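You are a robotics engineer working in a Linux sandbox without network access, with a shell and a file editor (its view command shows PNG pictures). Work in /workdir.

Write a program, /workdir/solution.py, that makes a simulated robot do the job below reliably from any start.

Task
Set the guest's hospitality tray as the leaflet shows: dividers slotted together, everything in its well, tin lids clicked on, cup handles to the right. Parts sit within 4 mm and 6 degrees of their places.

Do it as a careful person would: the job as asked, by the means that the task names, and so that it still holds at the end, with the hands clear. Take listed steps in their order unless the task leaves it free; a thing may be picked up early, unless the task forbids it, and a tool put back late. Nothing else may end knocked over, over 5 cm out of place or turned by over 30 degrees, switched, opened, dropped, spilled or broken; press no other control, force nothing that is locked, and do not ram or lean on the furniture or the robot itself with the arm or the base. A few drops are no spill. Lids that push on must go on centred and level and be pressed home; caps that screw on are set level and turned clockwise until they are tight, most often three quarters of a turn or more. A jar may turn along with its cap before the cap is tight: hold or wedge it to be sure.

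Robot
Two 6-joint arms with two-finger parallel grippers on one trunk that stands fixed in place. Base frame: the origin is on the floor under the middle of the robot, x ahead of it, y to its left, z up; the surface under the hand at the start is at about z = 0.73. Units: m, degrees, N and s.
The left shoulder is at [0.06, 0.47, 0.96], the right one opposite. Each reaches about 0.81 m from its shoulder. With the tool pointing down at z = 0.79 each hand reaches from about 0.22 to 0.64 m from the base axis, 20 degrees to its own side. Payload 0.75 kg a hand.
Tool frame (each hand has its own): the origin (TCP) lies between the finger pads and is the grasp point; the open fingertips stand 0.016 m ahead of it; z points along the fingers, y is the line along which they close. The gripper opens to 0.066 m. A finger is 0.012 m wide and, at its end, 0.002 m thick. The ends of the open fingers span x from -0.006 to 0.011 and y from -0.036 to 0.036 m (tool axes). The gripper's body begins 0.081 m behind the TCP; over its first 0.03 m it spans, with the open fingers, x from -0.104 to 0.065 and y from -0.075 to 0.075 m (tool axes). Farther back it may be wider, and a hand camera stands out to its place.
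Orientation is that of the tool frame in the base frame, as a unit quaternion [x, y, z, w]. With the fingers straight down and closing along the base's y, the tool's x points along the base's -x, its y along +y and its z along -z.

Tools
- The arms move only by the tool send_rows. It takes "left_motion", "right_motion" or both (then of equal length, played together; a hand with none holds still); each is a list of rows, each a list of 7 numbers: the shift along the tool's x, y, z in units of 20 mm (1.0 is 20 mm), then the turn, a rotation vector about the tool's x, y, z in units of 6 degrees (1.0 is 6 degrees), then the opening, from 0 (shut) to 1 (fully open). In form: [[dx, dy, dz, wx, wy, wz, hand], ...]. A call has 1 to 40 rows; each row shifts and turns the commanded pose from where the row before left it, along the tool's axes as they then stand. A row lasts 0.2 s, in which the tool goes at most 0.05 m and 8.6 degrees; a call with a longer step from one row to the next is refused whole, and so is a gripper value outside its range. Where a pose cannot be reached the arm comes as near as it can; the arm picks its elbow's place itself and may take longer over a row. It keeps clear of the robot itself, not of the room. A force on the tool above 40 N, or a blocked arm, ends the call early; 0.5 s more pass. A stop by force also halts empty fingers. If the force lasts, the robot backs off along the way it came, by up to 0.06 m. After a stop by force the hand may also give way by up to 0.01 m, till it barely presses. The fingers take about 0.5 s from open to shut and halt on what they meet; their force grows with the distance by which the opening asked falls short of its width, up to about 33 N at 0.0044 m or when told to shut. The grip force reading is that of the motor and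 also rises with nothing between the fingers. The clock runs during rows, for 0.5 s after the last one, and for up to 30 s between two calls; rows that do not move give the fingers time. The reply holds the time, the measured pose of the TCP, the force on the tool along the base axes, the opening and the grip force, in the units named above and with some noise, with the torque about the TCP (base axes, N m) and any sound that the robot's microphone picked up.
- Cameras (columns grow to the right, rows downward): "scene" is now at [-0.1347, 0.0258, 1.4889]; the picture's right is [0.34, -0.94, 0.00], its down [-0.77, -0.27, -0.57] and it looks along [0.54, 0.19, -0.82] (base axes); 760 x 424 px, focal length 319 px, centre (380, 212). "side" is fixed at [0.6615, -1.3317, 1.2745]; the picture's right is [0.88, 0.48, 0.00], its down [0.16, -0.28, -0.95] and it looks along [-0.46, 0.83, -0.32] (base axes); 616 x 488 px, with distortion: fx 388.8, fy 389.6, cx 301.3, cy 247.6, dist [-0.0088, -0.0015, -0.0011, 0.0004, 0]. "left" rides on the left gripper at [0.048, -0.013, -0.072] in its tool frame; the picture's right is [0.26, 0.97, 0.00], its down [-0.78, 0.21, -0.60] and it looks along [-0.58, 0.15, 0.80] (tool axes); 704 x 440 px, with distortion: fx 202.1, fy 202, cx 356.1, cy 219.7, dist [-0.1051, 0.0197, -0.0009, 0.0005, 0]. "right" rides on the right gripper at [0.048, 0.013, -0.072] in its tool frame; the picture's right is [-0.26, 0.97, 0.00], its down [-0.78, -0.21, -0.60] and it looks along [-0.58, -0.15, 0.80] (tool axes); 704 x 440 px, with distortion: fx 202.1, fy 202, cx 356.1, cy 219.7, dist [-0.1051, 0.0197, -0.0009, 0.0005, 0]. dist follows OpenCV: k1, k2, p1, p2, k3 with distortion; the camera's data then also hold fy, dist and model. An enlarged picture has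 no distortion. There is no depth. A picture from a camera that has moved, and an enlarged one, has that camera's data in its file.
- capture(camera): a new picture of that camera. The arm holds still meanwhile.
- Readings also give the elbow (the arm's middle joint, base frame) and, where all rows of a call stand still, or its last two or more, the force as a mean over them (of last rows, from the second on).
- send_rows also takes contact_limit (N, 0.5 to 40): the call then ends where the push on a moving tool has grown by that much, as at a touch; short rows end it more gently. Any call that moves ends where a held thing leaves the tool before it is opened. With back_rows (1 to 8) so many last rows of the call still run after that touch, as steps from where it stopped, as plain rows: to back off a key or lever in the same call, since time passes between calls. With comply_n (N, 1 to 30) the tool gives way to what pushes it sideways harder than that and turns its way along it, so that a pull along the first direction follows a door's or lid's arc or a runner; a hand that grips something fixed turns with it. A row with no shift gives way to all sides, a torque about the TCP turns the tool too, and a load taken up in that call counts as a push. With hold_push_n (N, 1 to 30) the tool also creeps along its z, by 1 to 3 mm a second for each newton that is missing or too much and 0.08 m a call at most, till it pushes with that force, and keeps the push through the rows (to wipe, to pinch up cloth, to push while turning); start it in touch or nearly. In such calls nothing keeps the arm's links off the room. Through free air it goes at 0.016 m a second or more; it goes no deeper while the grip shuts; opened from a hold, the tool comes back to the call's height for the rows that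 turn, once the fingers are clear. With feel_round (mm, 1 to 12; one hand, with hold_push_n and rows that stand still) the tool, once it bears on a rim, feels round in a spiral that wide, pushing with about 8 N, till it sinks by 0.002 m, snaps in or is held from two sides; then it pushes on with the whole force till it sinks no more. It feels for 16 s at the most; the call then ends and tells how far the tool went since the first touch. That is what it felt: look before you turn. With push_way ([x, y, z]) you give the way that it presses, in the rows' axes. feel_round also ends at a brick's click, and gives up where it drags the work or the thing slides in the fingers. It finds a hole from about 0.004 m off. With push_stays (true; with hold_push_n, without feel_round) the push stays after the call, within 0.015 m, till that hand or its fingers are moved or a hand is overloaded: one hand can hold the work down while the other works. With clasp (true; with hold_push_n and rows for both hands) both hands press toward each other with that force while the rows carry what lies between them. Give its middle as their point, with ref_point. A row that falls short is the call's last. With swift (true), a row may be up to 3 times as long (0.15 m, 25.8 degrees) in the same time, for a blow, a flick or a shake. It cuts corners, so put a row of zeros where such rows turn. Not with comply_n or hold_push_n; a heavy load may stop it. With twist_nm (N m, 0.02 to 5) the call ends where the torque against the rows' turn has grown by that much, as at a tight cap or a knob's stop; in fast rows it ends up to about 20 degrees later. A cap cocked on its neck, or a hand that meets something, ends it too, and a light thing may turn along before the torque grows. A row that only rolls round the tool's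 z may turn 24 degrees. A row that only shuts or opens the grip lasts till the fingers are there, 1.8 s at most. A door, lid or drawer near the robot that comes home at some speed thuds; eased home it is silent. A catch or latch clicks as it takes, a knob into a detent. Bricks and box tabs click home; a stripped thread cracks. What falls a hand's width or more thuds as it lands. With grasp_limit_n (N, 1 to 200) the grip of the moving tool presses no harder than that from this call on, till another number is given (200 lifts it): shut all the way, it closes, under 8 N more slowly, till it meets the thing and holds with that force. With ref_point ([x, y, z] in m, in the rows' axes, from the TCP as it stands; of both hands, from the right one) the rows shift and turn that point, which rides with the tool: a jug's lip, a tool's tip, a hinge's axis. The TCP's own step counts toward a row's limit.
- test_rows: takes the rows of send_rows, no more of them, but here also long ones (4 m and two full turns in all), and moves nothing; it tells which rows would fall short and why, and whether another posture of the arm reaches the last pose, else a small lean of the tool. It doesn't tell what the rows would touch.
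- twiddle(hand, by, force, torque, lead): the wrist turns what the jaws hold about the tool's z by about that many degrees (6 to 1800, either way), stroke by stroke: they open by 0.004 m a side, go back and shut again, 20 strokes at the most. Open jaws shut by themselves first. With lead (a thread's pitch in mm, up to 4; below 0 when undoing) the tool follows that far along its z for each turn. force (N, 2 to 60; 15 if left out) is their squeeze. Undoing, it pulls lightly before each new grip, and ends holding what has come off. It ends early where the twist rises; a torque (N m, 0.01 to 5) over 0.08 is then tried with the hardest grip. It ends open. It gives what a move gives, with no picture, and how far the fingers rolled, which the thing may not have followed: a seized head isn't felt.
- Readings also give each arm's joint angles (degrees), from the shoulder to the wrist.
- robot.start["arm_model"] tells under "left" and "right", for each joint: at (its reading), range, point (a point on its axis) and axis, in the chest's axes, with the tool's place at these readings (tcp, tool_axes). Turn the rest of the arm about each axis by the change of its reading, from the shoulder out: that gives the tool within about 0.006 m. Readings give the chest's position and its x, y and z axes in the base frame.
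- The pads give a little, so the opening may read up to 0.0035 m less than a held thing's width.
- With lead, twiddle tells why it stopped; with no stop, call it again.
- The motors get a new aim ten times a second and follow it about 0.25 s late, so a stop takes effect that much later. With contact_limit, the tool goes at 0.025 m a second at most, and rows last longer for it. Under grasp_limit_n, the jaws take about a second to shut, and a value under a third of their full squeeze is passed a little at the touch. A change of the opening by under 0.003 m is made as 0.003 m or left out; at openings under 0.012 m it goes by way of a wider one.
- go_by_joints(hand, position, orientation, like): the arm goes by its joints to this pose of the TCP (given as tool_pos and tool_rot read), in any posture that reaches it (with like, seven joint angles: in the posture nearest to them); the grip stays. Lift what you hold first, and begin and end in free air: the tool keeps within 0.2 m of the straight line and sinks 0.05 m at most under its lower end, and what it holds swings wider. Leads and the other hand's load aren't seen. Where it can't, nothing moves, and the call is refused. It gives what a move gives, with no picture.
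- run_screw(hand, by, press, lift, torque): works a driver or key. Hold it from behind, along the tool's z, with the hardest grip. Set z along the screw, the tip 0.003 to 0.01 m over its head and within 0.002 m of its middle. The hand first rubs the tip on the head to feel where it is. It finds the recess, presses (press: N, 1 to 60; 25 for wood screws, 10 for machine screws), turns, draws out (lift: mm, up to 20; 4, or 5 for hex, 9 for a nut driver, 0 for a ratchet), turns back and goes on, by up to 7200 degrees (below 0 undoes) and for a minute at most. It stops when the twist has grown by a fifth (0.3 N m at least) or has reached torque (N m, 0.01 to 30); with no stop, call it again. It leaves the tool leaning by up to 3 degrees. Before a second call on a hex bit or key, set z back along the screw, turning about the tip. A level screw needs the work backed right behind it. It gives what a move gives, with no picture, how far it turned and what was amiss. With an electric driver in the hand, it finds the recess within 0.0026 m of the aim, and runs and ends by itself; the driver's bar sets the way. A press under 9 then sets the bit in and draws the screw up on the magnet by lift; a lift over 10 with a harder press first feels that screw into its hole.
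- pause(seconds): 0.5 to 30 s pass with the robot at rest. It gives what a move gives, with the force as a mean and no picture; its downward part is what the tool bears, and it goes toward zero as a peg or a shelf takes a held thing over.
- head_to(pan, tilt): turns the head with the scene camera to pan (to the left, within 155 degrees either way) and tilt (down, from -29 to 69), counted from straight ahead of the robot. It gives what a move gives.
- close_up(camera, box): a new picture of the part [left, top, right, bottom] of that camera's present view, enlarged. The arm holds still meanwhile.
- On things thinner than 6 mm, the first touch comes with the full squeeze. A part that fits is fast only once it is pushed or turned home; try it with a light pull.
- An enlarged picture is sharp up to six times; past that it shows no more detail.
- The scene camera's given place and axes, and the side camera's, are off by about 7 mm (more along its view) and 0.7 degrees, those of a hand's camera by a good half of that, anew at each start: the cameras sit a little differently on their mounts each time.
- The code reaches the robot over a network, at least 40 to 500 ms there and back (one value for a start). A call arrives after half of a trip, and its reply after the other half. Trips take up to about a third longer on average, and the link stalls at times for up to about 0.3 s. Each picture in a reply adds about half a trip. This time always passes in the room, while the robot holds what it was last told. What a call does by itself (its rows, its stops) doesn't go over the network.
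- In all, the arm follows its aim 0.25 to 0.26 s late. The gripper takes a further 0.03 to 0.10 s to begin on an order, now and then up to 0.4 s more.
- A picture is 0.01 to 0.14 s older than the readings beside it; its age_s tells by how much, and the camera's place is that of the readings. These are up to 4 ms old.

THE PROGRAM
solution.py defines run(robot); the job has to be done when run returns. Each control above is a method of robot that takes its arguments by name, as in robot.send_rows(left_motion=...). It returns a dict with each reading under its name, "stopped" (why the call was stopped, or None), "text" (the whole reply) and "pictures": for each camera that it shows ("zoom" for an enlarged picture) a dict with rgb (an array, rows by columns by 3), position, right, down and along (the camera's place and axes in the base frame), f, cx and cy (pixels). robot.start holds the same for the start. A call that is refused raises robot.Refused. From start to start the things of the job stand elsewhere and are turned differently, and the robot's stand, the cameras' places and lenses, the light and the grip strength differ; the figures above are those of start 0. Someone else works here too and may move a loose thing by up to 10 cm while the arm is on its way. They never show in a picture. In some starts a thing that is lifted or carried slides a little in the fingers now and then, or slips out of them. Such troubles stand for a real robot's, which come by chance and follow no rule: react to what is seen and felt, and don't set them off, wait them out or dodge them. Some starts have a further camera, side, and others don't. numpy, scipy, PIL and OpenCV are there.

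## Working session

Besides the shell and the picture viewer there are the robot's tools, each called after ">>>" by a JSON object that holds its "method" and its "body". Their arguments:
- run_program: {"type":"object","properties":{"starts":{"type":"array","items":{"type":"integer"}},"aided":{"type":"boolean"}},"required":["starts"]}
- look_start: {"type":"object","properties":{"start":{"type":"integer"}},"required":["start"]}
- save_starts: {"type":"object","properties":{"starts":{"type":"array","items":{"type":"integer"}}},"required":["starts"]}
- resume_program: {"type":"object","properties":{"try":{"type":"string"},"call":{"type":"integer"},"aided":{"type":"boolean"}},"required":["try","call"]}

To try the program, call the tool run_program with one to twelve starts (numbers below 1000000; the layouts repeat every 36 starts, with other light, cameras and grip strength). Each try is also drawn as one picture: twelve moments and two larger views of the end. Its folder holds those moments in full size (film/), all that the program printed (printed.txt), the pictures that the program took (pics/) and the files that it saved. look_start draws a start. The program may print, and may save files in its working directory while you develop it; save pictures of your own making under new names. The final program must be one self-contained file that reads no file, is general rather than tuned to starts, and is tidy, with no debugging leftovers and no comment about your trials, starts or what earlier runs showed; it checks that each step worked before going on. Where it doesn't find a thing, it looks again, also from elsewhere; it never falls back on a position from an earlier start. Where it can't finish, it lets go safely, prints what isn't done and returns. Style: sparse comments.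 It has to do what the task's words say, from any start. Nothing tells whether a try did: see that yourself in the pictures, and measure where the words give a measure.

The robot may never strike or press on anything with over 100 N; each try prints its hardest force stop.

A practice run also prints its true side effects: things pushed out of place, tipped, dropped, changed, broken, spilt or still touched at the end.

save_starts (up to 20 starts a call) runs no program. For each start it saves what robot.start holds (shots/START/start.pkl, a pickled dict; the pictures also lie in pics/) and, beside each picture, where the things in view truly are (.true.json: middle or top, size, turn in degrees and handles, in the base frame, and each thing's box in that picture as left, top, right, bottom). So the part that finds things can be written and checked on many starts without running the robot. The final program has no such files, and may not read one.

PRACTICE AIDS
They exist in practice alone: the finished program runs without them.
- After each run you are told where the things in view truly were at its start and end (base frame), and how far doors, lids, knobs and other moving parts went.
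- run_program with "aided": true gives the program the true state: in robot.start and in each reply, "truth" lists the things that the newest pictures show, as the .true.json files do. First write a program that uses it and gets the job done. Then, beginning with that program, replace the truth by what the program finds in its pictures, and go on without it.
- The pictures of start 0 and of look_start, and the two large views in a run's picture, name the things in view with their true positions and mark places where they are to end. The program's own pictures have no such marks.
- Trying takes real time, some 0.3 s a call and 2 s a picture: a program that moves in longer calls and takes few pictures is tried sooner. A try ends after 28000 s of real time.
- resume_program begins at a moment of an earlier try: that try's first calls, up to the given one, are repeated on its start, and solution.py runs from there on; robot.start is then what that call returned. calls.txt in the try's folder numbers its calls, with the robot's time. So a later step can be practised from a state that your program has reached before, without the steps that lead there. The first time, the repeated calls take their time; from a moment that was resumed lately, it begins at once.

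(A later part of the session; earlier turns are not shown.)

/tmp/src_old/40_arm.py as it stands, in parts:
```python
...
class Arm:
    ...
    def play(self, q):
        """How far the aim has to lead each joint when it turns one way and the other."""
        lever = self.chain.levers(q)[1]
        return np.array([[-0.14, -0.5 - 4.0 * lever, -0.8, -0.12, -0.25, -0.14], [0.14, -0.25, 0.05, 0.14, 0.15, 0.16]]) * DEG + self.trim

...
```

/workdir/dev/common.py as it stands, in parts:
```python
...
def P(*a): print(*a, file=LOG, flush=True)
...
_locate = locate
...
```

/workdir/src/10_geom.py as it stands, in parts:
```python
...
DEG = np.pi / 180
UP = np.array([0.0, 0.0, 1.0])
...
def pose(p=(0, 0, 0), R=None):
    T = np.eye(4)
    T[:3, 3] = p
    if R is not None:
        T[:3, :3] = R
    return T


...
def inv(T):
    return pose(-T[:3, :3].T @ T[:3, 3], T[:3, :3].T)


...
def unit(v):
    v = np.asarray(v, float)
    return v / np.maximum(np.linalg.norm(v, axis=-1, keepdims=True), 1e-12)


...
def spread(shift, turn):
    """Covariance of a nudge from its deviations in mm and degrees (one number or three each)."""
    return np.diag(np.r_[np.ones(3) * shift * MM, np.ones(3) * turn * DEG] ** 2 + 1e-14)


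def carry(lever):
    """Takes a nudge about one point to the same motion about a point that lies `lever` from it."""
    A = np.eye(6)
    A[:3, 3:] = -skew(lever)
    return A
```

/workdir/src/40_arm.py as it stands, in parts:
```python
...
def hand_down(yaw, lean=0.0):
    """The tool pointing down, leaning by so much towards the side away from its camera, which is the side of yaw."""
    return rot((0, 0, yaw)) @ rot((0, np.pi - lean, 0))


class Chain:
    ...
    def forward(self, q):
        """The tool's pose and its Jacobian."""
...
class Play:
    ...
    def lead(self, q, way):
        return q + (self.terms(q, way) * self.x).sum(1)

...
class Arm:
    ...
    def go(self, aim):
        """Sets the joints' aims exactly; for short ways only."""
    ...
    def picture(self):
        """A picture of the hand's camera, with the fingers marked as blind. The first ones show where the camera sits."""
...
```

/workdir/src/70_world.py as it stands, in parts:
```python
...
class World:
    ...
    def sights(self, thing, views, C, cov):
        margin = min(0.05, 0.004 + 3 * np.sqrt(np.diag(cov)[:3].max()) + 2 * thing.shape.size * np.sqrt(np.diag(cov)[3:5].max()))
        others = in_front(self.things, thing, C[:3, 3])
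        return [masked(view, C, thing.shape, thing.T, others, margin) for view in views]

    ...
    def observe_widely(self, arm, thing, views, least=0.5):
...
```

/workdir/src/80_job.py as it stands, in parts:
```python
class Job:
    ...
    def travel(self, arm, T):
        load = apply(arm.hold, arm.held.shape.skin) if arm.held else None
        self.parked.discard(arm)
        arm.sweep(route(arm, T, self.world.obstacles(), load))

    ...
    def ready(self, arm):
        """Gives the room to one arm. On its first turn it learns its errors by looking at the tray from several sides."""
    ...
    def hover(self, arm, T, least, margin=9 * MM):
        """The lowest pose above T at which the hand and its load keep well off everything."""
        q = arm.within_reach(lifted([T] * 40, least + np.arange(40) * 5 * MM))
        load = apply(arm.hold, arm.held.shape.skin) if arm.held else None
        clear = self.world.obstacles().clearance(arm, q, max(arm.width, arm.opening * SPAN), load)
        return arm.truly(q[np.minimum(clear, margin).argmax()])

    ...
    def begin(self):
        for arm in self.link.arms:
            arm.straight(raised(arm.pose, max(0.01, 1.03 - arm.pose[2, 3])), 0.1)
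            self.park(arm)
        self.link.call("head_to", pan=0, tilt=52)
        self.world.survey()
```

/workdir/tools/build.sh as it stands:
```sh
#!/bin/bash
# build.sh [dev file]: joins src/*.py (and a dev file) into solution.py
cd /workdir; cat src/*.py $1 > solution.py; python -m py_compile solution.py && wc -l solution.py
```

```bash
cd /workdir; cut -c1-200 runs/014_start9/out.txt | head -150
```

```text
      step c2 dq [ 0.    0.42 -2.62  0.    2.2   0.  ] miss [ 0.04 -0.18  0.3   0.01 -0.37  0.02] xyz [ 0.41 -0.06 -0.02] F [-7.  11.7 -6.5] 
    straight c2 err [ 0.39 -0.03 -0.02 -0.22 -0.13  0.02] F [-7.  11.7 -6.5] w 66.0
      step c4 dq [ 5.93 -1.95  2.72 -0.05 -0.54  4.27] miss [-0.19 -0.03  0.09 -0.04 -0.25 -0.  ] xyz [ 1.2  -0.39 -0.29] F [6.  6.9 2.6] 
   travel c4 left [ 259.9  699.9 1030. ] err [ 1.18 -0.41 -0.28  0.12 -0.16 -0.18]
      step c6 dq [ 0.    0.04 -1.96 -0.    1.92 -0.01] miss [ 0.02  0.03 -0.01 -0.05 -0.1   0.01] xyz [ 0.4   0.18 -0.2 ] F [-9.8 -5.  -5.1] 
    straight c6 err [ 0.39  0.18 -0.2  -0.01 -0.09  0.01] F [-9.8 -5.  -5.1] w 66.0
      step c8 dq [-6.7  -1.43  2.02  0.04 -0.85 -4.35] miss [ 0.12  0.24 -0.17  0.    0.32 -0.24] xyz [ 0.37  0.53 -0.34] F [ 5.9 -7.1  3.4] 
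   travel c8 right [ 259.9 -700.1 1030. ] err [ 0.41  0.51 -0.35  0.29  0.25  0.36]
['tray', 'sugar bowl', 'saucer', 'saucer', 'green lid', 'cup', 'red lid', 'cup', 'mild capsule', 'mild capsule', 'strong capsule', 'strong capsule', 'milk', 'red tin', 'milk', 'green tin', 'sugar lid'
PICK c16 strong capsule right [ 329.15 -319.38  729.91] grasp [ 2.17  1.25 33.  ] lean 0 q [ 29.  31. 118.  -0.  30.  -1.]
      step c18 dq [ 6.21  0.6   0.13  0.13 -0.45  1.14] miss [-0.12 -0.21  0.2   0.1  -0.3   0.07] xyz [ 0.32 -0.16  0.21] F [1.4 0.7 4.5] 
   travel c18 right [ 243.78 -203.21  950.  ] err [ 0.32 -0.21  0.22  0.31 -0.1  -0.23]
     fit22 c19 Fingers  m0.98 n92 rms0.21 d [ 2.79 -1.68  0.12  0.17  0.03 -0.34] sd [0.12 0.12 0.32]
     fit23 c19 tray     m0.88 n754 rms0.40 d [ -8.73 -18.26  -9.94  -2.7    0.58   2.07] sd [0.86 0.69 1.44]
      step c21 dq [-2.24  2.68 -3.07  1.8   0.36 -9.5 ] miss [-0.12 -0.01 -0.01 -0.07  0.12  0.12] xyz [ 0.4  -1.11  0.09] F [-9.2 -5.6 -2.4] 
   travel c21 right [ 406.13 -169.72  930.  ] err [ 0.42 -1.1   0.09 -0.11  0.08 -0.19]
     fit24 c22 tray     m0.87 n1062 rms0.44 d [ 0.78  0.62  1.7   0.07 -0.29  0.18] sd [0.33 0.38 0.59]
      step c24 dq [ 2.2   0.33 -0.55 -1.04 -0.07 10.06] miss [ 0.01  0.07  0.01  0.16 -0.15 -0.52] xyz [-0.42  0.54 -0.59] F [ -3.3 -10.3   0.2] 
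   travel c24 right [217.27 -39.57 870.  ] err [-0.39  0.56 -0.58  0.12  0.1   0.48]
     fit25 c25 tray     m0.88 n754 rms0.42 d [-1.59 -0.3  -2.36 -0.03  0.45 -0.02] sd [0.52 0.34 0.48]
      step c27 dq [ 0.11  2.13  0.41 -0.09 -2.58  0.16] miss [-0.02 -0.03 -0.11  0.09  0.18 -0.05] xyz [0.26 0.23 0.52] F [2.9 0.8 4.3] 
   travel c27 right [ 331.3  -318.11  793.36] err [ 0.26  0.29  0.42  0.04  0.08 -0.02]
     fit26 c28 capsule  m0.89 n532 rms0.40 d [-2.23 -0.16  0.41 -0.07  0.1  -0.04] sd [0.13 0.13 0.17]
      step c29 dq [ 0.2   2.17  0.72 -0.16 -2.82  0.36] miss [ 0.07  0.01  0.08  0.15 -0.17 -0.05] xyz [-0.39  0.59 -0.28] F [3.  0.7 3.6] 
    straight c29 err [-0.41  0.58 -0.28  0.11 -0.03  0.  ] F [3.  0.7 3.6] w 45.1
     fit27 c30 capsule  m0.88 n590 rms0.38 d [-0.11  0.05  0.29  0.01  0.02  0.  ] sd [0.1  0.1  0.14]
      step c31 dq [ 0.    0.97  0.   -0.31 -0.88  0.26] miss [-0.01 -0.05  0.03 -0.    0.08 -0.2 ] xyz [-0.28 -0.25  0.18] F [-2.  -1.3  3.7] 
      step c32 dq [ 0.    1.01  0.    0.   -1.05  0.2 ] miss [ 0.    0.03 -0.02 -0.04 -0.04  0.04] xyz [ 0.23  0.05 -0.1 ] F [-0.1 -0.7  4.9] 
      step c33 dq [ 0.    0.96  0.    0.   -0.86  0.  ] miss [ 0.02  0.04  0.04 -0.02 -0.13  0.08] xyz [-0.03  0.08 -0.31] F [0.5 0.3 3.9] 
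    lower c33 err [-0.01  0.01 -0.3  -0.12 -0.04 -0.04]
    grip c35 w 29.0 f 12.7
      step c37 dq [ 0.   -2.16 -0.08  0.03  2.24 -0.04] miss [-0.04  0.2  -0.04  0.12  0.01 -0.28] xyz [-0.41 -0.16 -0.97] F [-1.5 -1.6 -6.7] 
      step c38 dq [ 0.04 -2.31 -0.14 -0.1   2.27  0.25] miss [ 0.11 -0.   -0.03 -0.2  -0.02  0.25] xyz [0.22 0.26 0.1 ] F [-0.2 -1.3 -7.1] 
    straight c38 err [ 0.22  0.27  0.1  -0.08 -0.1   0.02] F [-0.2 -1.3 -7.1] w 29.0
     fit28 c39 capsule  m0.92 n529 rms0.32 d [-0.01 -0.03  0.34  0.06 -0.02  0.  ] sd [0.09 0.08 0.11]
  HELD [ 0.02 -0.02 -0.34 -0.04 -0.05 -0.  ] w 29.0
PUT c39 strong capsule [107.1 -23.7  14. ]
      step c41 dq [ 0.01  2.23  0.35  0.02 -2.54 -0.03] miss [-0.02 -0.14  0.17 -0.02 -0.16  0.04] xyz [ 0.09 -0.26  0.37] F [0.9 2.8 3.7] 
   travel c41 right [ 333.49 -143.16  800.65] err [ 0.02 -0.31  0.38  0.09 -0.1  -0.05]
     fit29 c43 capsule  m0.93 n666 rms0.44 d [-0.06 -0.06  0.11 -0.04  0.01  0.  ] sd [0.11 0.1  0.13]
     fit30 c43 tray     m0.92 n977 rms0.46 d [-0.34  0.46  1.24 -0.08 -0.02  0.1 ] sd [0.12 0.1  0.22]
    look_down c43 True thing-goal [ 0.18 -0.79 23.11] tilt 0.1 w 29.0
      step c45 dq [ 0.11  0.89 -0.13 -0.05 -0.62 -0.  ] miss [ 0.01  0.17 -0.02  0.03  0.35 -0.05] xyz [-1.33 -1.32 -1.18] F [-5.8 -7.8  3.2] 
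    straight c45 err [-1.34 -1.31 -1.13 -0.37  0.35  0.04] F [-5.8 -7.8  3.2] w 29.0
      step c46 dq [ 0.    0.24  0.    0.   -0.67  0.  ] miss [ 0.07  0.11 -0.06 -0.   -0.03  0.03] xyz [-0.26  0.42 -0.62] F [-2.7 -4.3  2.6] 
    lower c46 err [-0.39  0.53 -0.59 -0.07  0.08  0.07]
     fit31 c48 capsule  m0.92 n654 rms0.43 d [-0.03  0.04  0.04  0.09  0.04 -0.  ] sd [0.1  0.11 0.12]
     fit32 c48 tray     m0.93 n1010 rms0.46 d [-0.25 -0.21 -0.52 -0.01 -0.   -0.06] sd [0.11 0.08 0.18]
    look_down c48 True thing-goal [-0.06  0.75 13.94] tilt 0.1 w 29.0
      step c49 dq [ 0.    0.37  0.   -0.17 -0.19  0.25] miss [ 0.02 -0.05 -0.02  0.13 -0.08 -0.22] xyz [-0.01  0.83  0.43] F [-1.6 -2.6  2.5] 
      step c50 dq [ 0.    0.    0.   -0.18  0.15  0.28] miss [-0.01  0.02 -0.   -0.18  0.13  0.11] xyz [ 0.13 -0.89 -0.14] F [-0.1 -0.8 -1.8] 
      step c51 dq [ 0.    0.    0.    0.22 -0.15 -0.14] miss [ 0.   -0.01 -0.04 -0.1   0.17  0.31] xyz [-0.04 -0.46  0.21] F [-2.3 -2.9 -1.2] 
    lower c51 err [-0.02 -0.44  0.51 -0.35  0.15 -0.24]
      step c53 dq [ 0.    0.4   0.    0.09 -0.45 -0.29] miss [ 0.01  0.2  -0.06  0.13  0.24 -0.32] xyz [-1.16 -0.62 -1.21] F [-4.5 -4.2  2.9] touch
      step c54 dq [ 0.    0.4   0.   -0.16 -0.66  0.35] miss [-0.01 -0.03  0.01  0.24 -0.11 -0.12] xyz [-0.21  0.75  0.14] F [-0.9 -1.7  2.9] touch
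      step c55 dq [ 0.    0.4   0.   -0.22 -0.26  0.11] miss [-0.   -0.03 -0.01  0.21 -0.08 -0.11] xyz [-0.12  0.82  0.25] F [-1.3 -1.2  3. ] touch
      step c56 dq [ 0.    0.4   0.   -0.21 -0.24  0.1 ] miss [-0.02 -0.18 -0.03  0.2  -0.02 -0.01] xyz [0.3  1.04 1.46] F [-3.8 -2.7  6.6] touch
      step c57 dq [ 0.    0.41  0.   -0.15 -0.13  0.  ] miss [ 0.07 -0.39 -0.02 -0.11  0.1   0.22] xyz [0.65 0.99 2.92] F [-5.1 -5.8  9.4] touch
    sink c57 err [ 0.67  1.03  0.27 -0.24  0.08 -0.12] F [-5.1 -5.8  9.4]
     fit33 c60 capsule  m0.89 n635 rms0.43 d [-0.   -0.    0.07  0.01 -0.01  0.  ] sd [0.13 0.11 0.13]
     fit34 c60 tray     m0.87 n995 rms0.47 d [ 0.11 -0.19 -0.54 -0.17  0.03  0.07] sd [0.12 0.08 0.19]
    look_down c60 True thing-goal [0.53 1.42 0.48] tilt 0.1 w 29.0
    grip c61 w 38.2 f 0.0
      step c63 dq [-0.   -1.88 -0.24  0.01  2.12 -0.01] miss [ 0.01 -0.01  0.08 -0.2  -0.3   0.16] xyz [ 0.68  0.12 -0.29] F [-0.9 -1.2 -6.2] 
      step c64 dq [-0.02 -1.79 -0.46  0.21  2.47 -0.17] miss [-0.01 -0.11  0.24 -0.16 -0.31  0.13] xyz [ 0.26 -0.55 -0.17] F [-1.3 -2.3 -5.9] 
    straight c64 err [ 0.22 -0.56 -0.14  0.05 -0.21 -0.04] F [-1.3 -2.3 -5.9] w 38.2
     fit35 c65 tray     m0.91 n873 rms0.50 d [-0.12 -0.04 -0.49 -0.02  0.04  0.06] sd [0.17 0.14 0.24]
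     fit36 c66 capsule  m0.87 n527 rms0.41 d [-0.43 -0.26 -0.62  0.29  0.08 -0.  ] sd [0.14 0.17 0.18]
  PLACED strong capsule [ -1.2    0.14  -0.1    0.14   0.26 109.81] tilt 0.3 t 88
PICK c66 milk right [ 613.72 -433.92  730.  ] grasp [ 2.5  0.  31. ] lean 0 q [ 4. 68. 44. -1. 71.  2.]
      step c68 dq [-3.59  1.87 -3.32 -0.03  1.26 -0.02] miss [-0.17  0.01 -0.07  0.01  0.07 -0.18] xyz [ 0.17 -1.6   0.22] F [-17.8  -0.7   1.6] 
   travel c68 right [ 616.25 -433.95  791.3 ] err [ 0.1  -1.6   0.05 -0.01  0.04  0.03]
     fit37 c69 milk     m0.92 n562 rms0.30 d [-1.95 -0.53  0.72  0.06  0.01 -0.02] sd [0.09 0.1  0.14]
      step c71 dq [ 0.09  0.68  1.35  0.08 -2.06  0.12] miss [ 0.09  0.02 -0.15  0.15  0.06 -0.  ] xyz [0.49 1.38 0.56] F [ 5.  -0.2  3. ] 
    straight c71 err [ 0.47  1.36  0.57  0.15 -0.07  0.04] F [ 5.  -0.2  3. ] w 45.1
     fit38 c72 milk     m0.92 n637 rms0.27 d [ 0.55 -0.81  0.81  0.02 -0.05  0.02] sd [0.08 0.07 0.11]
      step c73 dq [ 0.    0.55  0.   -0.64 -0.48  0.23] miss [ 0.04 -0.22  0.25  0.21 -0.23 -0.2 ] xyz [0.15 1.11 0.94] F [-3.8 -1.   1.9] 
      step c74 dq [ 0.    0.65  0.   -0.33 -0.55  0.29] miss [-0.   -0.11  0.12 -0.18 -0.37  0.29] xyz [ 1.13 -0.53  0.5 ] F [-0.9  1.3  3. ] 
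      step c75 dq [ 0.    0.6   0.    0.18 -0.29 -0.27] miss [ 0.02  0.01  0.01 -0.06 -0.11  0.27] xyz [ 0.31 -0.03 -0.15] F [1.9 0.4 3. ] 
    lower c75 err [ 0.28  0.01 -0.13 -0.63 -0.25 -0.22]
    grip c77 w 29.3 f 12.5
      step c79 dq [ 0.   -1.19 -0.08  0.01  1.27 -0.01] miss [ 0.02  0.18 -0.04 -0.11  0.03  0.02] xyz [-0.55 -0.25 -1.53] F [-2.8 -0.4 -5.1] 
      step c80 dq [-0.02 -1.3  -0.16  0.11  1.29 -0.04] miss [ 0.   -0.21 -0.    0.04 -0.47  0.05] xyz [2.65 0.34 2.04] F [ 5.6  0.2 -4.4] 
    straight c80 err [ 2.65  0.33  2.05  0.08 -0.68 -0.05] F [ 5.6  0.2 -4.4] w 29.3
     fit39 c81 milk     m0.97 n564 rms0.23 d [ 0.45  0.09 -0.53  0.27  0.02  0.  ] sd [0.08 0.07 0.09]
  HELD [-0.44  0.1   0.53 -0.27  0.02 -0.  ] w 29.3
PUT c81 milk [-46.    -7.75   7.55]
      step c83 dq [ 0.07  1.31  0.27  0.04 -2.07  0.1 ] miss [ 0.12 -0.14  0.42  0.02 -0.35  0.11] xyz [-1.34  0.17 -0.74] F [2.7 4.3 3.8] 
   travel c83 right [351.06   9.48 789.42] err [-1.35  0.1  -0.68  0.07 -0.01  0.01]
     fit40 c85 milk     m0.97 n713 rms0.37 d [-0.05 -0.06  0.03 -0.11  0.07 -0.  ] sd [0.08 0.08 0.1 ]
     fit41 c85 tray     m0.94 n1092 rms0.42 d [ 1.35  0.6   1.19  0.11 -0.01  0.01] sd [0.1  0.14 0.13]
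    look_down c85 True thing-goal [-2.72 -0.47 18.52] tilt 0.2 w 29.3
      step c87 dq [-0.22  0.76 -0.48  0.02 -0.44 -0.23] miss [-0.13  0.36 -0.47  0.03  0.52 -0.16] xyz [ 0.66 -1.2  -1.17] F [ -9.4 -14.3   2.2] 
    straight c87 err [ 0.69 -1.19 -1.14 -0.33  0.24  0.01] F [ -9.4 -14.3   2.2] w 29.3
      step c88 dq [ 0.    0.19  0.    0.31 -0.33  0.  ] miss [-0.01  0.15 -0.04  0.    0.16  0.02] xyz [-0.46 -0.83 -1.23] F [-5.8 -9.9  3.1] 
      step c90 dq [ 0.   -0.13  0.    0.   -0.12  0.  ] miss [ 0.02  0.03 -0.05  0.01 -0.09  0.01] xyz [ 0.08  0.59 -0.08] F [ 7.5 12.2 -4.8] 
    lower c90 err [ 0.14  0.57 -0.08  0.03  0.38 -0.11]
     fit42 c92 milk     m0.97 n709 rms0.38 d [ 0.01  0.01  0.01  0.01 -0.01 -0.  ] sd [0.08 0.08 0.1 ]
     fit43 c92 tray     m0.27 n303 rms0.55 d [ 0.2   0.35 -0.21 -0.   -0.01 -0.04] sd [0.22 0.29 0.23]
     fit44 c92 tray     m0.88 n998 rms0.42 d [-1.5  -1.01 -2.66 -0.39  0.25  0.01] sd [0.1  0.18 0.14]
    look_down c92 True thing-goal [ 1.62  1.54 13.32] tilt 0.4 w 29.3
      step c94 dq [ 0.    0.29  0.    0.15  0.27 -0.14] miss [-0.   -0.11  0.08  0.03 -0.02  0.17] xyz [-0.08  0.05  0.65] F [-4.  -7.9  1.8] 
      step c95 dq [ 0.    0.36  0.    0.   -0.33 -0.26] miss [-0.01  0.02 -0.06 -0.04  0.08 -0.02] xyz [ 0.2  -0.15  0.11] F [-1.3 -2.5  2.6] 
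    lower c95 err [ 0.15 -0.12  0.11  0.01  0.53  0.06]
      step c96 dq [ 0.    0.31  0.    0.   -0.3   0.23] miss [-0.    0.    0.02 -0.07  0.04  0.18] xyz [ 0.09 -0.38 -0.12] F [-4.8 -9.   2.4] touch
      step c97 dq [ 0.    0.31  0.    0.12 -0.36 -0.33] miss [-0.01 -0.32  0.05 -0.1  -0.3   0.15] xyz [1.51 1.6  2.88] F [1.7 2.9 2.9] touch
      step c98 dq [ 0.    0.31  0.    0.12  0.24 -0.17] miss [-0.   -0.2   0.17 -0.04 -0.17  0.15] xyz [0.41 0.3  1.12] F [-3.2 -4.   2.3] touch
      step c99 dq [ 0.    0.31  0.    0.   -0.18  0.  ] miss [ 0.02 -0.21 -0.03 -0.07 -0.03  0.02] xyz [0.62 0.92 2.2 ] F [-1.1 -2.4  4.3] touch
      step c100 dq [0.   0.3  0.   0.   0.   0.09] miss [-0.   -0.29 -0.   -0.   -0.15 -0.09] xyz [0.97 1.48 2.82] F [3.5 5.2 7.6] touch
    sink c101 err [ 1.28  1.34  1.78  0.44  0.21 -0.15] F [-1.7 -1.1 10.3]
     fit45 c104 milk     m0.94 n691 rms0.38 d [ 0.04 -0.02  0.04 -0.08 -0.02  0.  ] sd [0.08 0.09 0.11]
     fit46 c104 tray     m0.88 n930 rms0.44 d [ 1.18  1.09  1.09  0.34 -0.21  0.  ] sd [0.13 0.17 0.12]
    look_down c104 True thing-goal [-0.32 -0.1   0.47] tilt 0.9 w 29.3
    grip c105 w 38.4 f 0.0
      step c107 dq [-0.   -1.43 -0.2   0.    1.63 -0.  ] miss [ 0.01  0.11  0.03 -0.07  0.08  0.01] xyz [-0.31 -0.78 -1.23] F [-1.2 -2.  -3.7] 
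      step c108 dq [-0.01 -1.44 -0.43  0.07  1.65 -0.01] miss [ 0.02 -0.29  0.4  -0.05 -0.42 -0.  ] xyz [0.1  0.25 0.78] F [ 0.5  0.5 -5.2] 
    straight c108 err [ 0.09  0.23  0.79  0.24 -0.2   0.04] F [ 0.5  0.5 -5.2] w 38.4
     fit47 c109 tray     m0.91 n1083 rms0.43 d [ 1.02  0.87  0.75  0.15 -0.13  0.07] sd [0.13 0.19 0.17]
     fit48 c110 milk     m0.89 n543 rms0.31 d [ 1.11  0.83 -0.75  0.23 -0.33 -0.01] sd [0.13 0.12 0.16]
  PLACED milk [ -0.61   0.59  -0.24   0.06   0.34 149.83] tilt 0.3 t 142
PICK c110 green tin right [ 526.6  -386.89  729.82] grasp [ 2.35 -0.86 50.  ] lean 0 q [10. 50. 75. -1. 57. 27.]
      step c112 dq [-4.08 -1.39  2.67  0.   -0.9   2.63] miss [ 0.01  0.03 -0.08 -0.03  0.01 -0.26] xyz [0.36 0.01 0.08] F [11.6  2.3 -2.1] 
   travel c112 right [ 528.89 -387.76  824.27] err [ 0.69  0.26  0.29  0.04 -0.08  0.31]
     fit49 c113 tin      m0.82 n437 rms0.38 d [-0.48  0.38 -1.33  0.05  0.13  0.05] sd [0.15 0.13 0.16]
      step c115 dq [ 0.01  1.51  0.66  0.06 -1.96  0.23] miss [ 0.05 -0.01 -0.06 -0.15  0.11  0.2 ] xyz [-0.01 -0.02  0.3 ] F [3.1 0.8 3.3] 
    straight c115 err [-0.01  0.    0.26 -0.13  0.03 -0.06] F [3.1 0.8 3.3] w 61.2
     fit50 c116 tin      m0.87 n620 rms0.38 d [ 0.4  -1.95  1.32 -0.18 -0.16  0.  ] sd [0.1  0.11 0.1 ]
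      step c117 dq [ 0.    0.7   0.   -0.57 -0.53  0.22] miss [-0.04  0.13  0.1   0.07  0.04  0.27] xyz [-1.11 -0.32 -1.5 ] F [-5.8 -1.3  3.6] 
      step c118 dq [ 0.    0.52  0.    0.   -0.76 -0.32] miss [ 0.   -0.11  0.02 -0.11 -0.12  0.24] xyz [ 0.67 -0.23  0.83] F [-1.2 -1.8  1.5] 
      step c119 dq [ 0.    0.8   0.    0.16 -0.47 -0.28] miss [ 0.   -0.18 -0.03  0.14 -0.32 -0.22] xyz [1.76 0.75 1.54] F [ 0.9 -0.1  3.5] 
      step c120 dq [ 0.    0.89  0.   -0.14 -0.24  0.23] miss [ 0.01  0.02  0.01  0.14  0.12 -0.32] xyz [-0.61  0.41 -0.15] F [-1.9  0.8  3.9] 
      step c121 dq [ 0.    0.69  0.   -0.17 -0.76  0.35] miss [-0.02 -0.    0.03 -0.34 -0.16  0.43] xyz [ 0.57 -1.14 -0.14] F [-0.9  0.   3.3] 
      step c122 dq [ 0.    0.    0.    0.41  0.09 -0.48] miss [ 0.03  0.14 -0.03  0.11  0.26 -0.29] xyz [-1.25  0.33 -0.96] F [ 4.   1.2 -1.4] 
      step c124 dq [ 0.   -0.13  0.   -0.18 -0.2   0.35] miss [-0.    0.01  0.03 -0.19 -0.04  0.34] xyz [ 0.   -0.57 -0.22] F [ 7.2  0.4 -4.1] 
    lower c124 err [ 0.03 -0.55 -0.22 -0.59  0.59 -0.22]
    grip c126 w 46.8 f 22.3
      step c128 dq [ 0.   -1.33 -0.2   0.01  1.53 -0.02] miss [-0.01  0.    0.08 -0.   -0.34 -0.01] xyz [ 0.89  0.07 -0.38] F [ 1.9  0.9 -5.1] 
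      step c129 dq [ 0.01 -1.28 -0.37  0.02  1.9  -0.01] miss [ 0.01 -0.04  0.28  0.01 -0.27  0.06] xyz [-0.72  0.04 -0.9 ] F [-1.5 -1.2 -5.8] 
    straight c129 err [-0.71  0.02 -0.89  0.01 -0.03 -0.05] F [-1.5 -1.2 -5.8] w 46.8
     fit51 c130 tin      m0.91 n398 rms0.35 d [-1.78  1.03 -0.52  0.73 -0.14 -0.02] sd [0.11 0.11 0.09]
  HELD [ 2.03  0.36  0.51 -0.74  0.12  0.02] w 46.8
PUT c130 green tin [-13.    59.25   7.55]
      step c132 dq [-0.05  1.31  1.03 -0.06 -2.5  -0.05] miss [-0.08  0.2  -0.26  0.02  0.29  0.02] xyz [ 0.23 -0.89 -0.66] F [1.6 2.8 2.2] 
   travel c132 right [418.79 -22.8  806.41] err [ 0.4  -0.83 -0.61 -0.18  0.15 -0.11]
     fit52 c134 tin      m0.85 n521 rms0.38 d [-0.11  0.01 -0.03  0.04  0.09 -0.  ] sd [0.11 0.13 0.1 ]
     fit53 c134 tray     m0.79 n781 rms0.41 d [ 0.04  0.02  1.79  0.05 -0.01  0.1 ] sd [0.09 0.18 0.17]
    look_down c134 True thing-goal [ 0.12 -1.08 18.02] tilt 0.6 w 46.8
      step c135 dq [ 0.11  0.16  0.58 -0.09 -1.05 -0.06] miss [ 0.1  -0.05  0.24 -0.25 -0.14  0.08] xyz [-0.31 -0.5  -0.73] F [0.5 2.3 1.8] 
    straight c135 err [-0.32 -0.5  -0.66 -0.19 -0.15  0.08] F [0.5 2.3 1.8] w 46.8
      step c136 dq [ 0.    0.23  0.    0.   -0.33  0.23] miss [ 0.05 -0.23  0.31  0.   -0.47  0.13] xyz [0.32 1.2  0.67] F [0.  1.1 2.8] 
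```

```bash
cd /workdir; tail -n +151 runs/014_start9/out.txt | grep -v "step c" | cut -c1-170 | head -70; cat > dev/lash.py <<'E'
def run(robot):
    job = Job(robot); out = []
    try:
        job.begin(); w = job.world; arm = job.link.arms[1]; job.ready(arm); tray = w.tray
        inward = unit((tray.T[:3, 3] - arm.chain.base) * (1, 1, 0)); yaw = np.arctan2(inward[1], inward[0])
        job.travel(arm, job.hover(arm, pose(tray.T[:3, 3] - 0.05 * inward + UP * 0.09, hand_down(yaw + 0.5)), 0, 0.04))
        w.observe_widely(arm, tray, [arm.picture()])
        for j in range(6):
            base = arm.play.lead(arm.q, 0); half = (arm.play.lead(arm.q, 1) - base)[j]
            far = half + 0.7 * DEG
            for a in (0, far, half * 0.0 + 0.7 * DEG, 0.7 * DEG - 0.7 * half, 0.5 * DEG - half, 0.25 * DEG - half, -half, -far, -0.7 * DEG, -0.7 * DEG + 0.7 * half, -0.5 * DEG + half, -0.25 * DEG + half, half):
                aim = base.copy(); aim[j] += a
                arm.go(aim); r0 = job.link.state; q0 = arm.q.copy()
                v = arm.picture(); C = arm.pose @ arm.mount; S = carry(tray.T[:3, 3] - arm.pose[:3, 3]) @ spread(2, 0.4) @ carry(tray.T[:3, 3] - arm.pose[:3, 3]).T
                f = _locate(tray.shape, tray.T, S, w.sights(tray, [v], C, S))
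                r = job.link.state
                out.append(dict(j=j, aim=aim, q=arm.q.copy(), q0=q0, T=tray.T @ inv(f.T) @ arm.pose, read=arm.pose, match=f.match, F=np.r_[r0['right_wrist_force'], r0['right_ft_torque']], F2=np.r_[r['right_wrist_force'], r['right_ft_torque']], J=arm.chain.forward(arm.q + arm.x[:6])[1], J0=arm.chain.forward(arm.q)[1]))
        P(r0['text'])
    except Exception:
        P(traceback.format_exc())
    pickle.dump(out, open('lash.pkl', 'wb'))
E
cat dev/common.py dev/lash.py > /tmp/dev.py; tools/build.sh /tmp/dev.py
```

```text
    lower c138 err [ 0.09  0.53  0.71 -0.01 -0.36  0.4 ]
     fit54 c140 tin      m0.84 n518 rms0.39 d [-0.02 -0.03  0.   -0.04  0.02 -0.  ] sd [0.11 0.12 0.1 ]
     fit55 c140 tray     m0.92 n874 rms0.41 d [-0.13  0.15 -0.4   0.03 -0.05 -0.02] sd [0.08 0.16 0.16]
    look_down c140 True thing-goal [ 0.2   0.38 11.5 ] tilt 0.4 w 46.8
    lower c147 err [ 0.51  0.44  1.01 -0.1  -0.47 -0.74]
    sink c154 err [-0.29 -0.05 -0.1  -0.27 -0.32  0.29] F [-4.4 -6.6  6.6]
     fit56 c157 tin      m0.83 n513 rms0.43 d [ 0.02 -0.01 -0.01 -0.02 -0.03  0.  ] sd [0.13 0.15 0.1 ]
     fit57 c157 tray     m0.93 n840 rms0.35 d [ 0.    0.12 -0.16  0.06 -0.11  0.02] sd [0.08 0.15 0.16]
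    look_down c157 True thing-goal [-0.47 -0.48  0.15] tilt 0.7 w 46.8
    grip c158 w 53.8 f 0.0
    straight c161 err [-0.63 -0.86 -2.26 -0.34  0.27 -0.15] F [-2.1 -2.9 -5.4] w 53.8
     fit58 c162 tray     m0.89 n787 rms0.31 d [ 0.01  0.25 -0.34  0.02 -0.02 -0.07] sd [0.13 0.19 0.17]
     fit59 c163 tin      m0.81 n568 rms0.39 d [ 0.49 -0.52 -1.15  0.7   0.51  0.  ] sd [0.1  0.12 0.1 ]
  PLACED green tin [  0.93  -0.03  -0.94   0.24   0.48 160.28] tilt 0.4 t 205
PICK c163 green lid right [ 408.43 -317.36  730.17] grasp [ 1.92  1.61 19.5 ] lean 0 q [ 23.  42. 101.  -1.  40. -18.]
   travel c165 right [ 410.33 -315.75  779.74] err [-0.31  0.14  0.17 -0.08 -0.01  0.13]
     fit60 c166 lid      m0.94 n263 rms0.26 d [-0.62 -0.04  1.17  0.06 -0.01  0.03] sd [0.06 0.05 0.11]
    straight c167 err [ 0.24 -0.33  0.06  0.13  0.06 -0.24] F [1.6 1.5 3.7] w 60.7
     fit61 c168 lid      m0.94 n363 rms0.33 d [ 0.09  0.03 -0.13  0.03 -0.01  0.02] sd [0.05 0.04 0.08]
    lower c171 err [-0.55 -0.21 -0.36  0.17  0.23  0.23]
    grip c173 w 47.3 f 19.5
    straight c177 err [ 0.19 -0.17 -0.24 -0.08 -0.22 -0.27] F [-1.2 -0.5 -5.6] w 47.3
     fit62 c178 lid      m0.97 n231 rms0.24 d [ 0.45  0.45  0.16 -0.09 -0.18 -0.  ] sd [0.07 0.05 0.12]
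  HELD [-0.63  0.06 -0.16  0.19 -0.08  0.  ] w 47.3
PUT c178 green lid [-13.    59.25  57.45]
   travel c181 right [417.32 -25.66 828.9 ] err [-0.03 -0.38 -0.08 -0.06  0.09 -0.12]
     fit63 c183 lid      m0.82 n263 rms0.46 d [-0.1  -0.11  0.04  0.58 -0.14  0.  ] sd [0.07 0.07 0.14]
     fit64 c183 tray     m0.48 n517 rms0.54 d [ 0.57  0.1   0.54 -0.01 -0.06  0.11] sd [0.13 0.25 0.36]
     fit65 c183 tray     m0.76 n822 rms0.45 d [0.66 0.49 1.96 0.47 0.21 0.14] sd [0.12 0.21 0.24]
     fit66 c183 tin      m0.73 n182 rms0.43 d [ 0.3   0.58  0.08  0.07 -0.07 -0.  ] sd [0.08 0.1  0.38]
    look_down c183 True thing-goal [-1.26 -1.16 22.07] tilt 0.2 w 47.3
    straight c185 err [-0.08 -0.    0.22 -0.03 -0.03 -0.21] F [-12.5 -15.1  -0.5] w 47.3
    lower c191 err [ 0.62  0.43 -0.2   0.03 -0.11 -0.51]
     fit67 c193 lid      m0.87 n277 rms0.44 d [ 0.04  0.04 -0.03  0.13  0.14  0.01] sd [0.07 0.07 0.15]
     fit68 c193 tray     m0.76 n805 rms0.43 d [-0.59 -1.07 -1.34 -0.37 -0.01 -0.1 ] sd [0.14 0.19 0.2 ]
     fit69 c193 tin      m0.73 n240 rms0.42 d [-0.32  0.11  0.02 -0.   -0.02 -0.  ] sd [0.08 0.1  0.32]
    look_down c193 True thing-goal [ 1.59  1.14 15.17] tilt 0.6 w 47.3
    lower c201 err [-0.51 -0.13  0.07 -0.01  0.66  0.01]
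    sink c208 err [ 0.25  0.37  1.97  0.04  0.45 -0.11] F [ 4.3  4.2 10. ]
     fit70 c211 lid      m0.79 n251 rms0.38 d [ 0.07  0.13  0.11  0.39 -0.11  0.  ] sd [0.07 0.07 0.13]
     fit71 c211 tray     m0.86 n916 rms0.37 d [-0.35 -0.22 -0.06 -0.15 -0.18  0.07] sd [0.08 0.15 0.17]
     fit72 c211 tin      m0.77 n126 rms0.49 d [0.43 0.25 0.01 0.04 0.   0.  ] sd [0.06 0.06 0.35]
    look_down c211 True thing-goal [-0.08  0.15  0.97] tilt 0.8 w 47.3
    grip c212 w 54.2 f 0.1
    straight c215 err [-0.18  0.09  0.49  0.1  -0.08  0.01] F [-1.7 -1.4 -5.7] w 54.2
     fit73 c216 tray     m0.93 n878 rms0.34 d [-0.02  0.4  -0.6  -0.05 -0.06 -0.02] sd [0.14 0.19 0.2 ]
     fit74 c217 lid      m0.93 n318 rms0.39 d [-0.27  0.25  0.19 -0.17 -0.48 -0.  ] sd [0.07 0.06 0.12]
  PLACED green lid [  0.49  -0.06   1.14   0.2    0.21 109.94] tilt 0.2 t 269
1895 solution.py
```

>>> {"method": "run_program", "body": {"starts": [9,4]}}

```text
start 9: the program ran to its end; ended at 186 s after 184 calls; force stops 0; side effects: none; picture: runs/015_start9/film.png
truly, at the start (base frame, m): hospitality tray middle [0.352, -0.043, 0.743], turned -91.0 degrees; long divider middle [0.523, -0.04, 0.751], turned -85.0 degrees; short divider middle [0.363, -0.257, 0.751], turned 0.0 degrees; strong coffee capsule middle [0.323, -0.324, 0.744], turned 48.0 degrees; strong coffee capsule middle [0.315, -0.427, 0.744], turned 104.0 degrees; mild coffee capsule middle [0.698, -0.316, 0.744], turned 174.0 degrees; mild coffee capsule middle [0.58, -0.278, 0.744], turned 13.0 degrees; milk portion middle [0.606, -0.439, 0.743], turned 122.0 degrees; milk portion middle [0.654, -0.247, 0.743], turned 121.0 degrees; green tea tin middle [0.52, -0.392, 0.76], turned -86.0 degrees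; breakfast tea tin middle [0.486, -0.318, 0.76], turned -79.0 degrees; sugar bowl middle [0.646, 0.352, 0.753], turned -106.0 degrees; sugar bowl lid middle [0.528, 0.444, 0.744], turned -52.0 degrees; saucer middle [0.284, 0.263, 0.74], turned -83.0 degrees; coffee cup middle [0.43, 0.196, 0.758], turned -2.0 degrees; saucer middle [0.293, 0.412, 0.74], turned 64.0 degrees
truly, at the end (base frame, m): hospitality tray middle [0.352, -0.043, 0.743], turned -91.0 degrees; long divider middle [0.523, -0.04, 0.751], turned -85.0 degrees; short divider middle [0.363, -0.257, 0.751], turned 0.0 degrees; strong coffee capsule middle [0.323, -0.324, 0.744], turned 48.0 degrees; strong coffee capsule middle [0.315, -0.427, 0.744], turned 104.0 degrees; mild coffee capsule middle [0.698, -0.316, 0.744], turned 174.0 degrees; mild coffee capsule middle [0.58, -0.278, 0.744], turned 13.0 degrees; milk portion middle [0.606, -0.439, 0.743], turned 122.0 degrees; milk portion middle [0.654, -0.247, 0.743], turned 121.0 degrees; green tea tin middle [0.52, -0.392, 0.76], turned -86.0 degrees; breakfast tea tin middle [0.486, -0.318, 0.76], turned -79.0 degrees; sugar bowl middle [0.646, 0.352, 0.753], turned -106.0 degrees; sugar bowl lid middle [0.528, 0.444, 0.744], turned -52.0 degrees; saucer middle [0.284, 0.263, 0.74], turned -83.0 degrees; coffee cup middle [0.43, 0.196, 0.758], turned -2.0 degrees; saucer middle [0.293, 0.412, 0.74], turned 64.0 degrees

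start 4: the program ran to its end; ended at 135 s after 186 calls; force stops 0; side effects: none; picture: runs/015_start4/film.png
truly, at the start (base frame, m): hospitality tray middle [0.418, -0.076, 0.743], turned -89.0 degrees; long divider middle [0.594, -0.087, 0.751], turned -92.0 degrees; short divider middle [0.409, -0.292, 0.751], turned -1.0 degrees; strong coffee capsule middle [0.506, -0.517, 0.744], turned 43.0 degrees; strong coffee capsule middle [0.608, -0.305, 0.744], turned 171.0 degrees; mild coffee capsule middle [0.362, -0.555, 0.744], turned 20.0 degrees; mild coffee capsule middle [0.309, -0.384, 0.744], turned 93.0 degrees; milk portion middle [0.403, -0.46, 0.743], turned -5.0 degrees; milk portion middle [0.706, -0.365, 0.743], turned 58.0 degrees; green tea tin middle [0.669, -0.443, 0.76], turned -164.0 degrees; breakfast tea tin middle [0.527, -0.351, 0.76], turned -89.0 degrees; sugar bowl middle [0.579, 0.259, 0.753], turned 8.0 degrees; sugar bowl lid middle [0.593, 0.399, 0.744], turned -140.0 degrees; saucer middle [0.331, 0.235, 0.74], turned -90.0 degrees; coffee cup middle [0.455, 0.157, 0.758], turned 9.0 degrees; saucer middle [0.339, 0.397, 0.74], turned 29.0 degrees
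truly, at the end (base frame, m): hospitality tray middle [0.418, -0.076, 0.743], turned -89.0 degrees; long divider middle [0.594, -0.087, 0.751], turned -92.0 degrees; short divider middle [0.409, -0.292, 0.751], turned -1.0 degrees; strong coffee capsule middle [0.506, -0.517, 0.744], turned 43.0 degrees; strong coffee capsule middle [0.608, -0.305, 0.744], turned 171.0 degrees; mild coffee capsule middle [0.362, -0.555, 0.744], turned 20.0 degrees; mild coffee capsule middle [0.309, -0.384, 0.744], turned 93.0 degrees; milk portion middle [0.403, -0.46, 0.743], turned -5.0 degrees; green tea tin middle [0.669, -0.443, 0.76], turned -164.0 degrees; breakfast tea tin middle [0.527, -0.351, 0.76], turned -89.0 degrees; sugar bowl middle [0.579, 0.259, 0.753], turned 8.0 degrees; sugar bowl lid middle [0.593, 0.399, 0.744], turned -140.0 degrees; saucer middle [0.331, 0.235, 0.74], turned -90.0 degrees; coffee cup middle [0.455, 0.157, 0.758], turned 9.0 degrees; saucer middle [0.339, 0.397, 0.74], turned 29.0 degrees; coffee cup middle [0.492, 0.241, 0.758], turned 0.0 degrees
```

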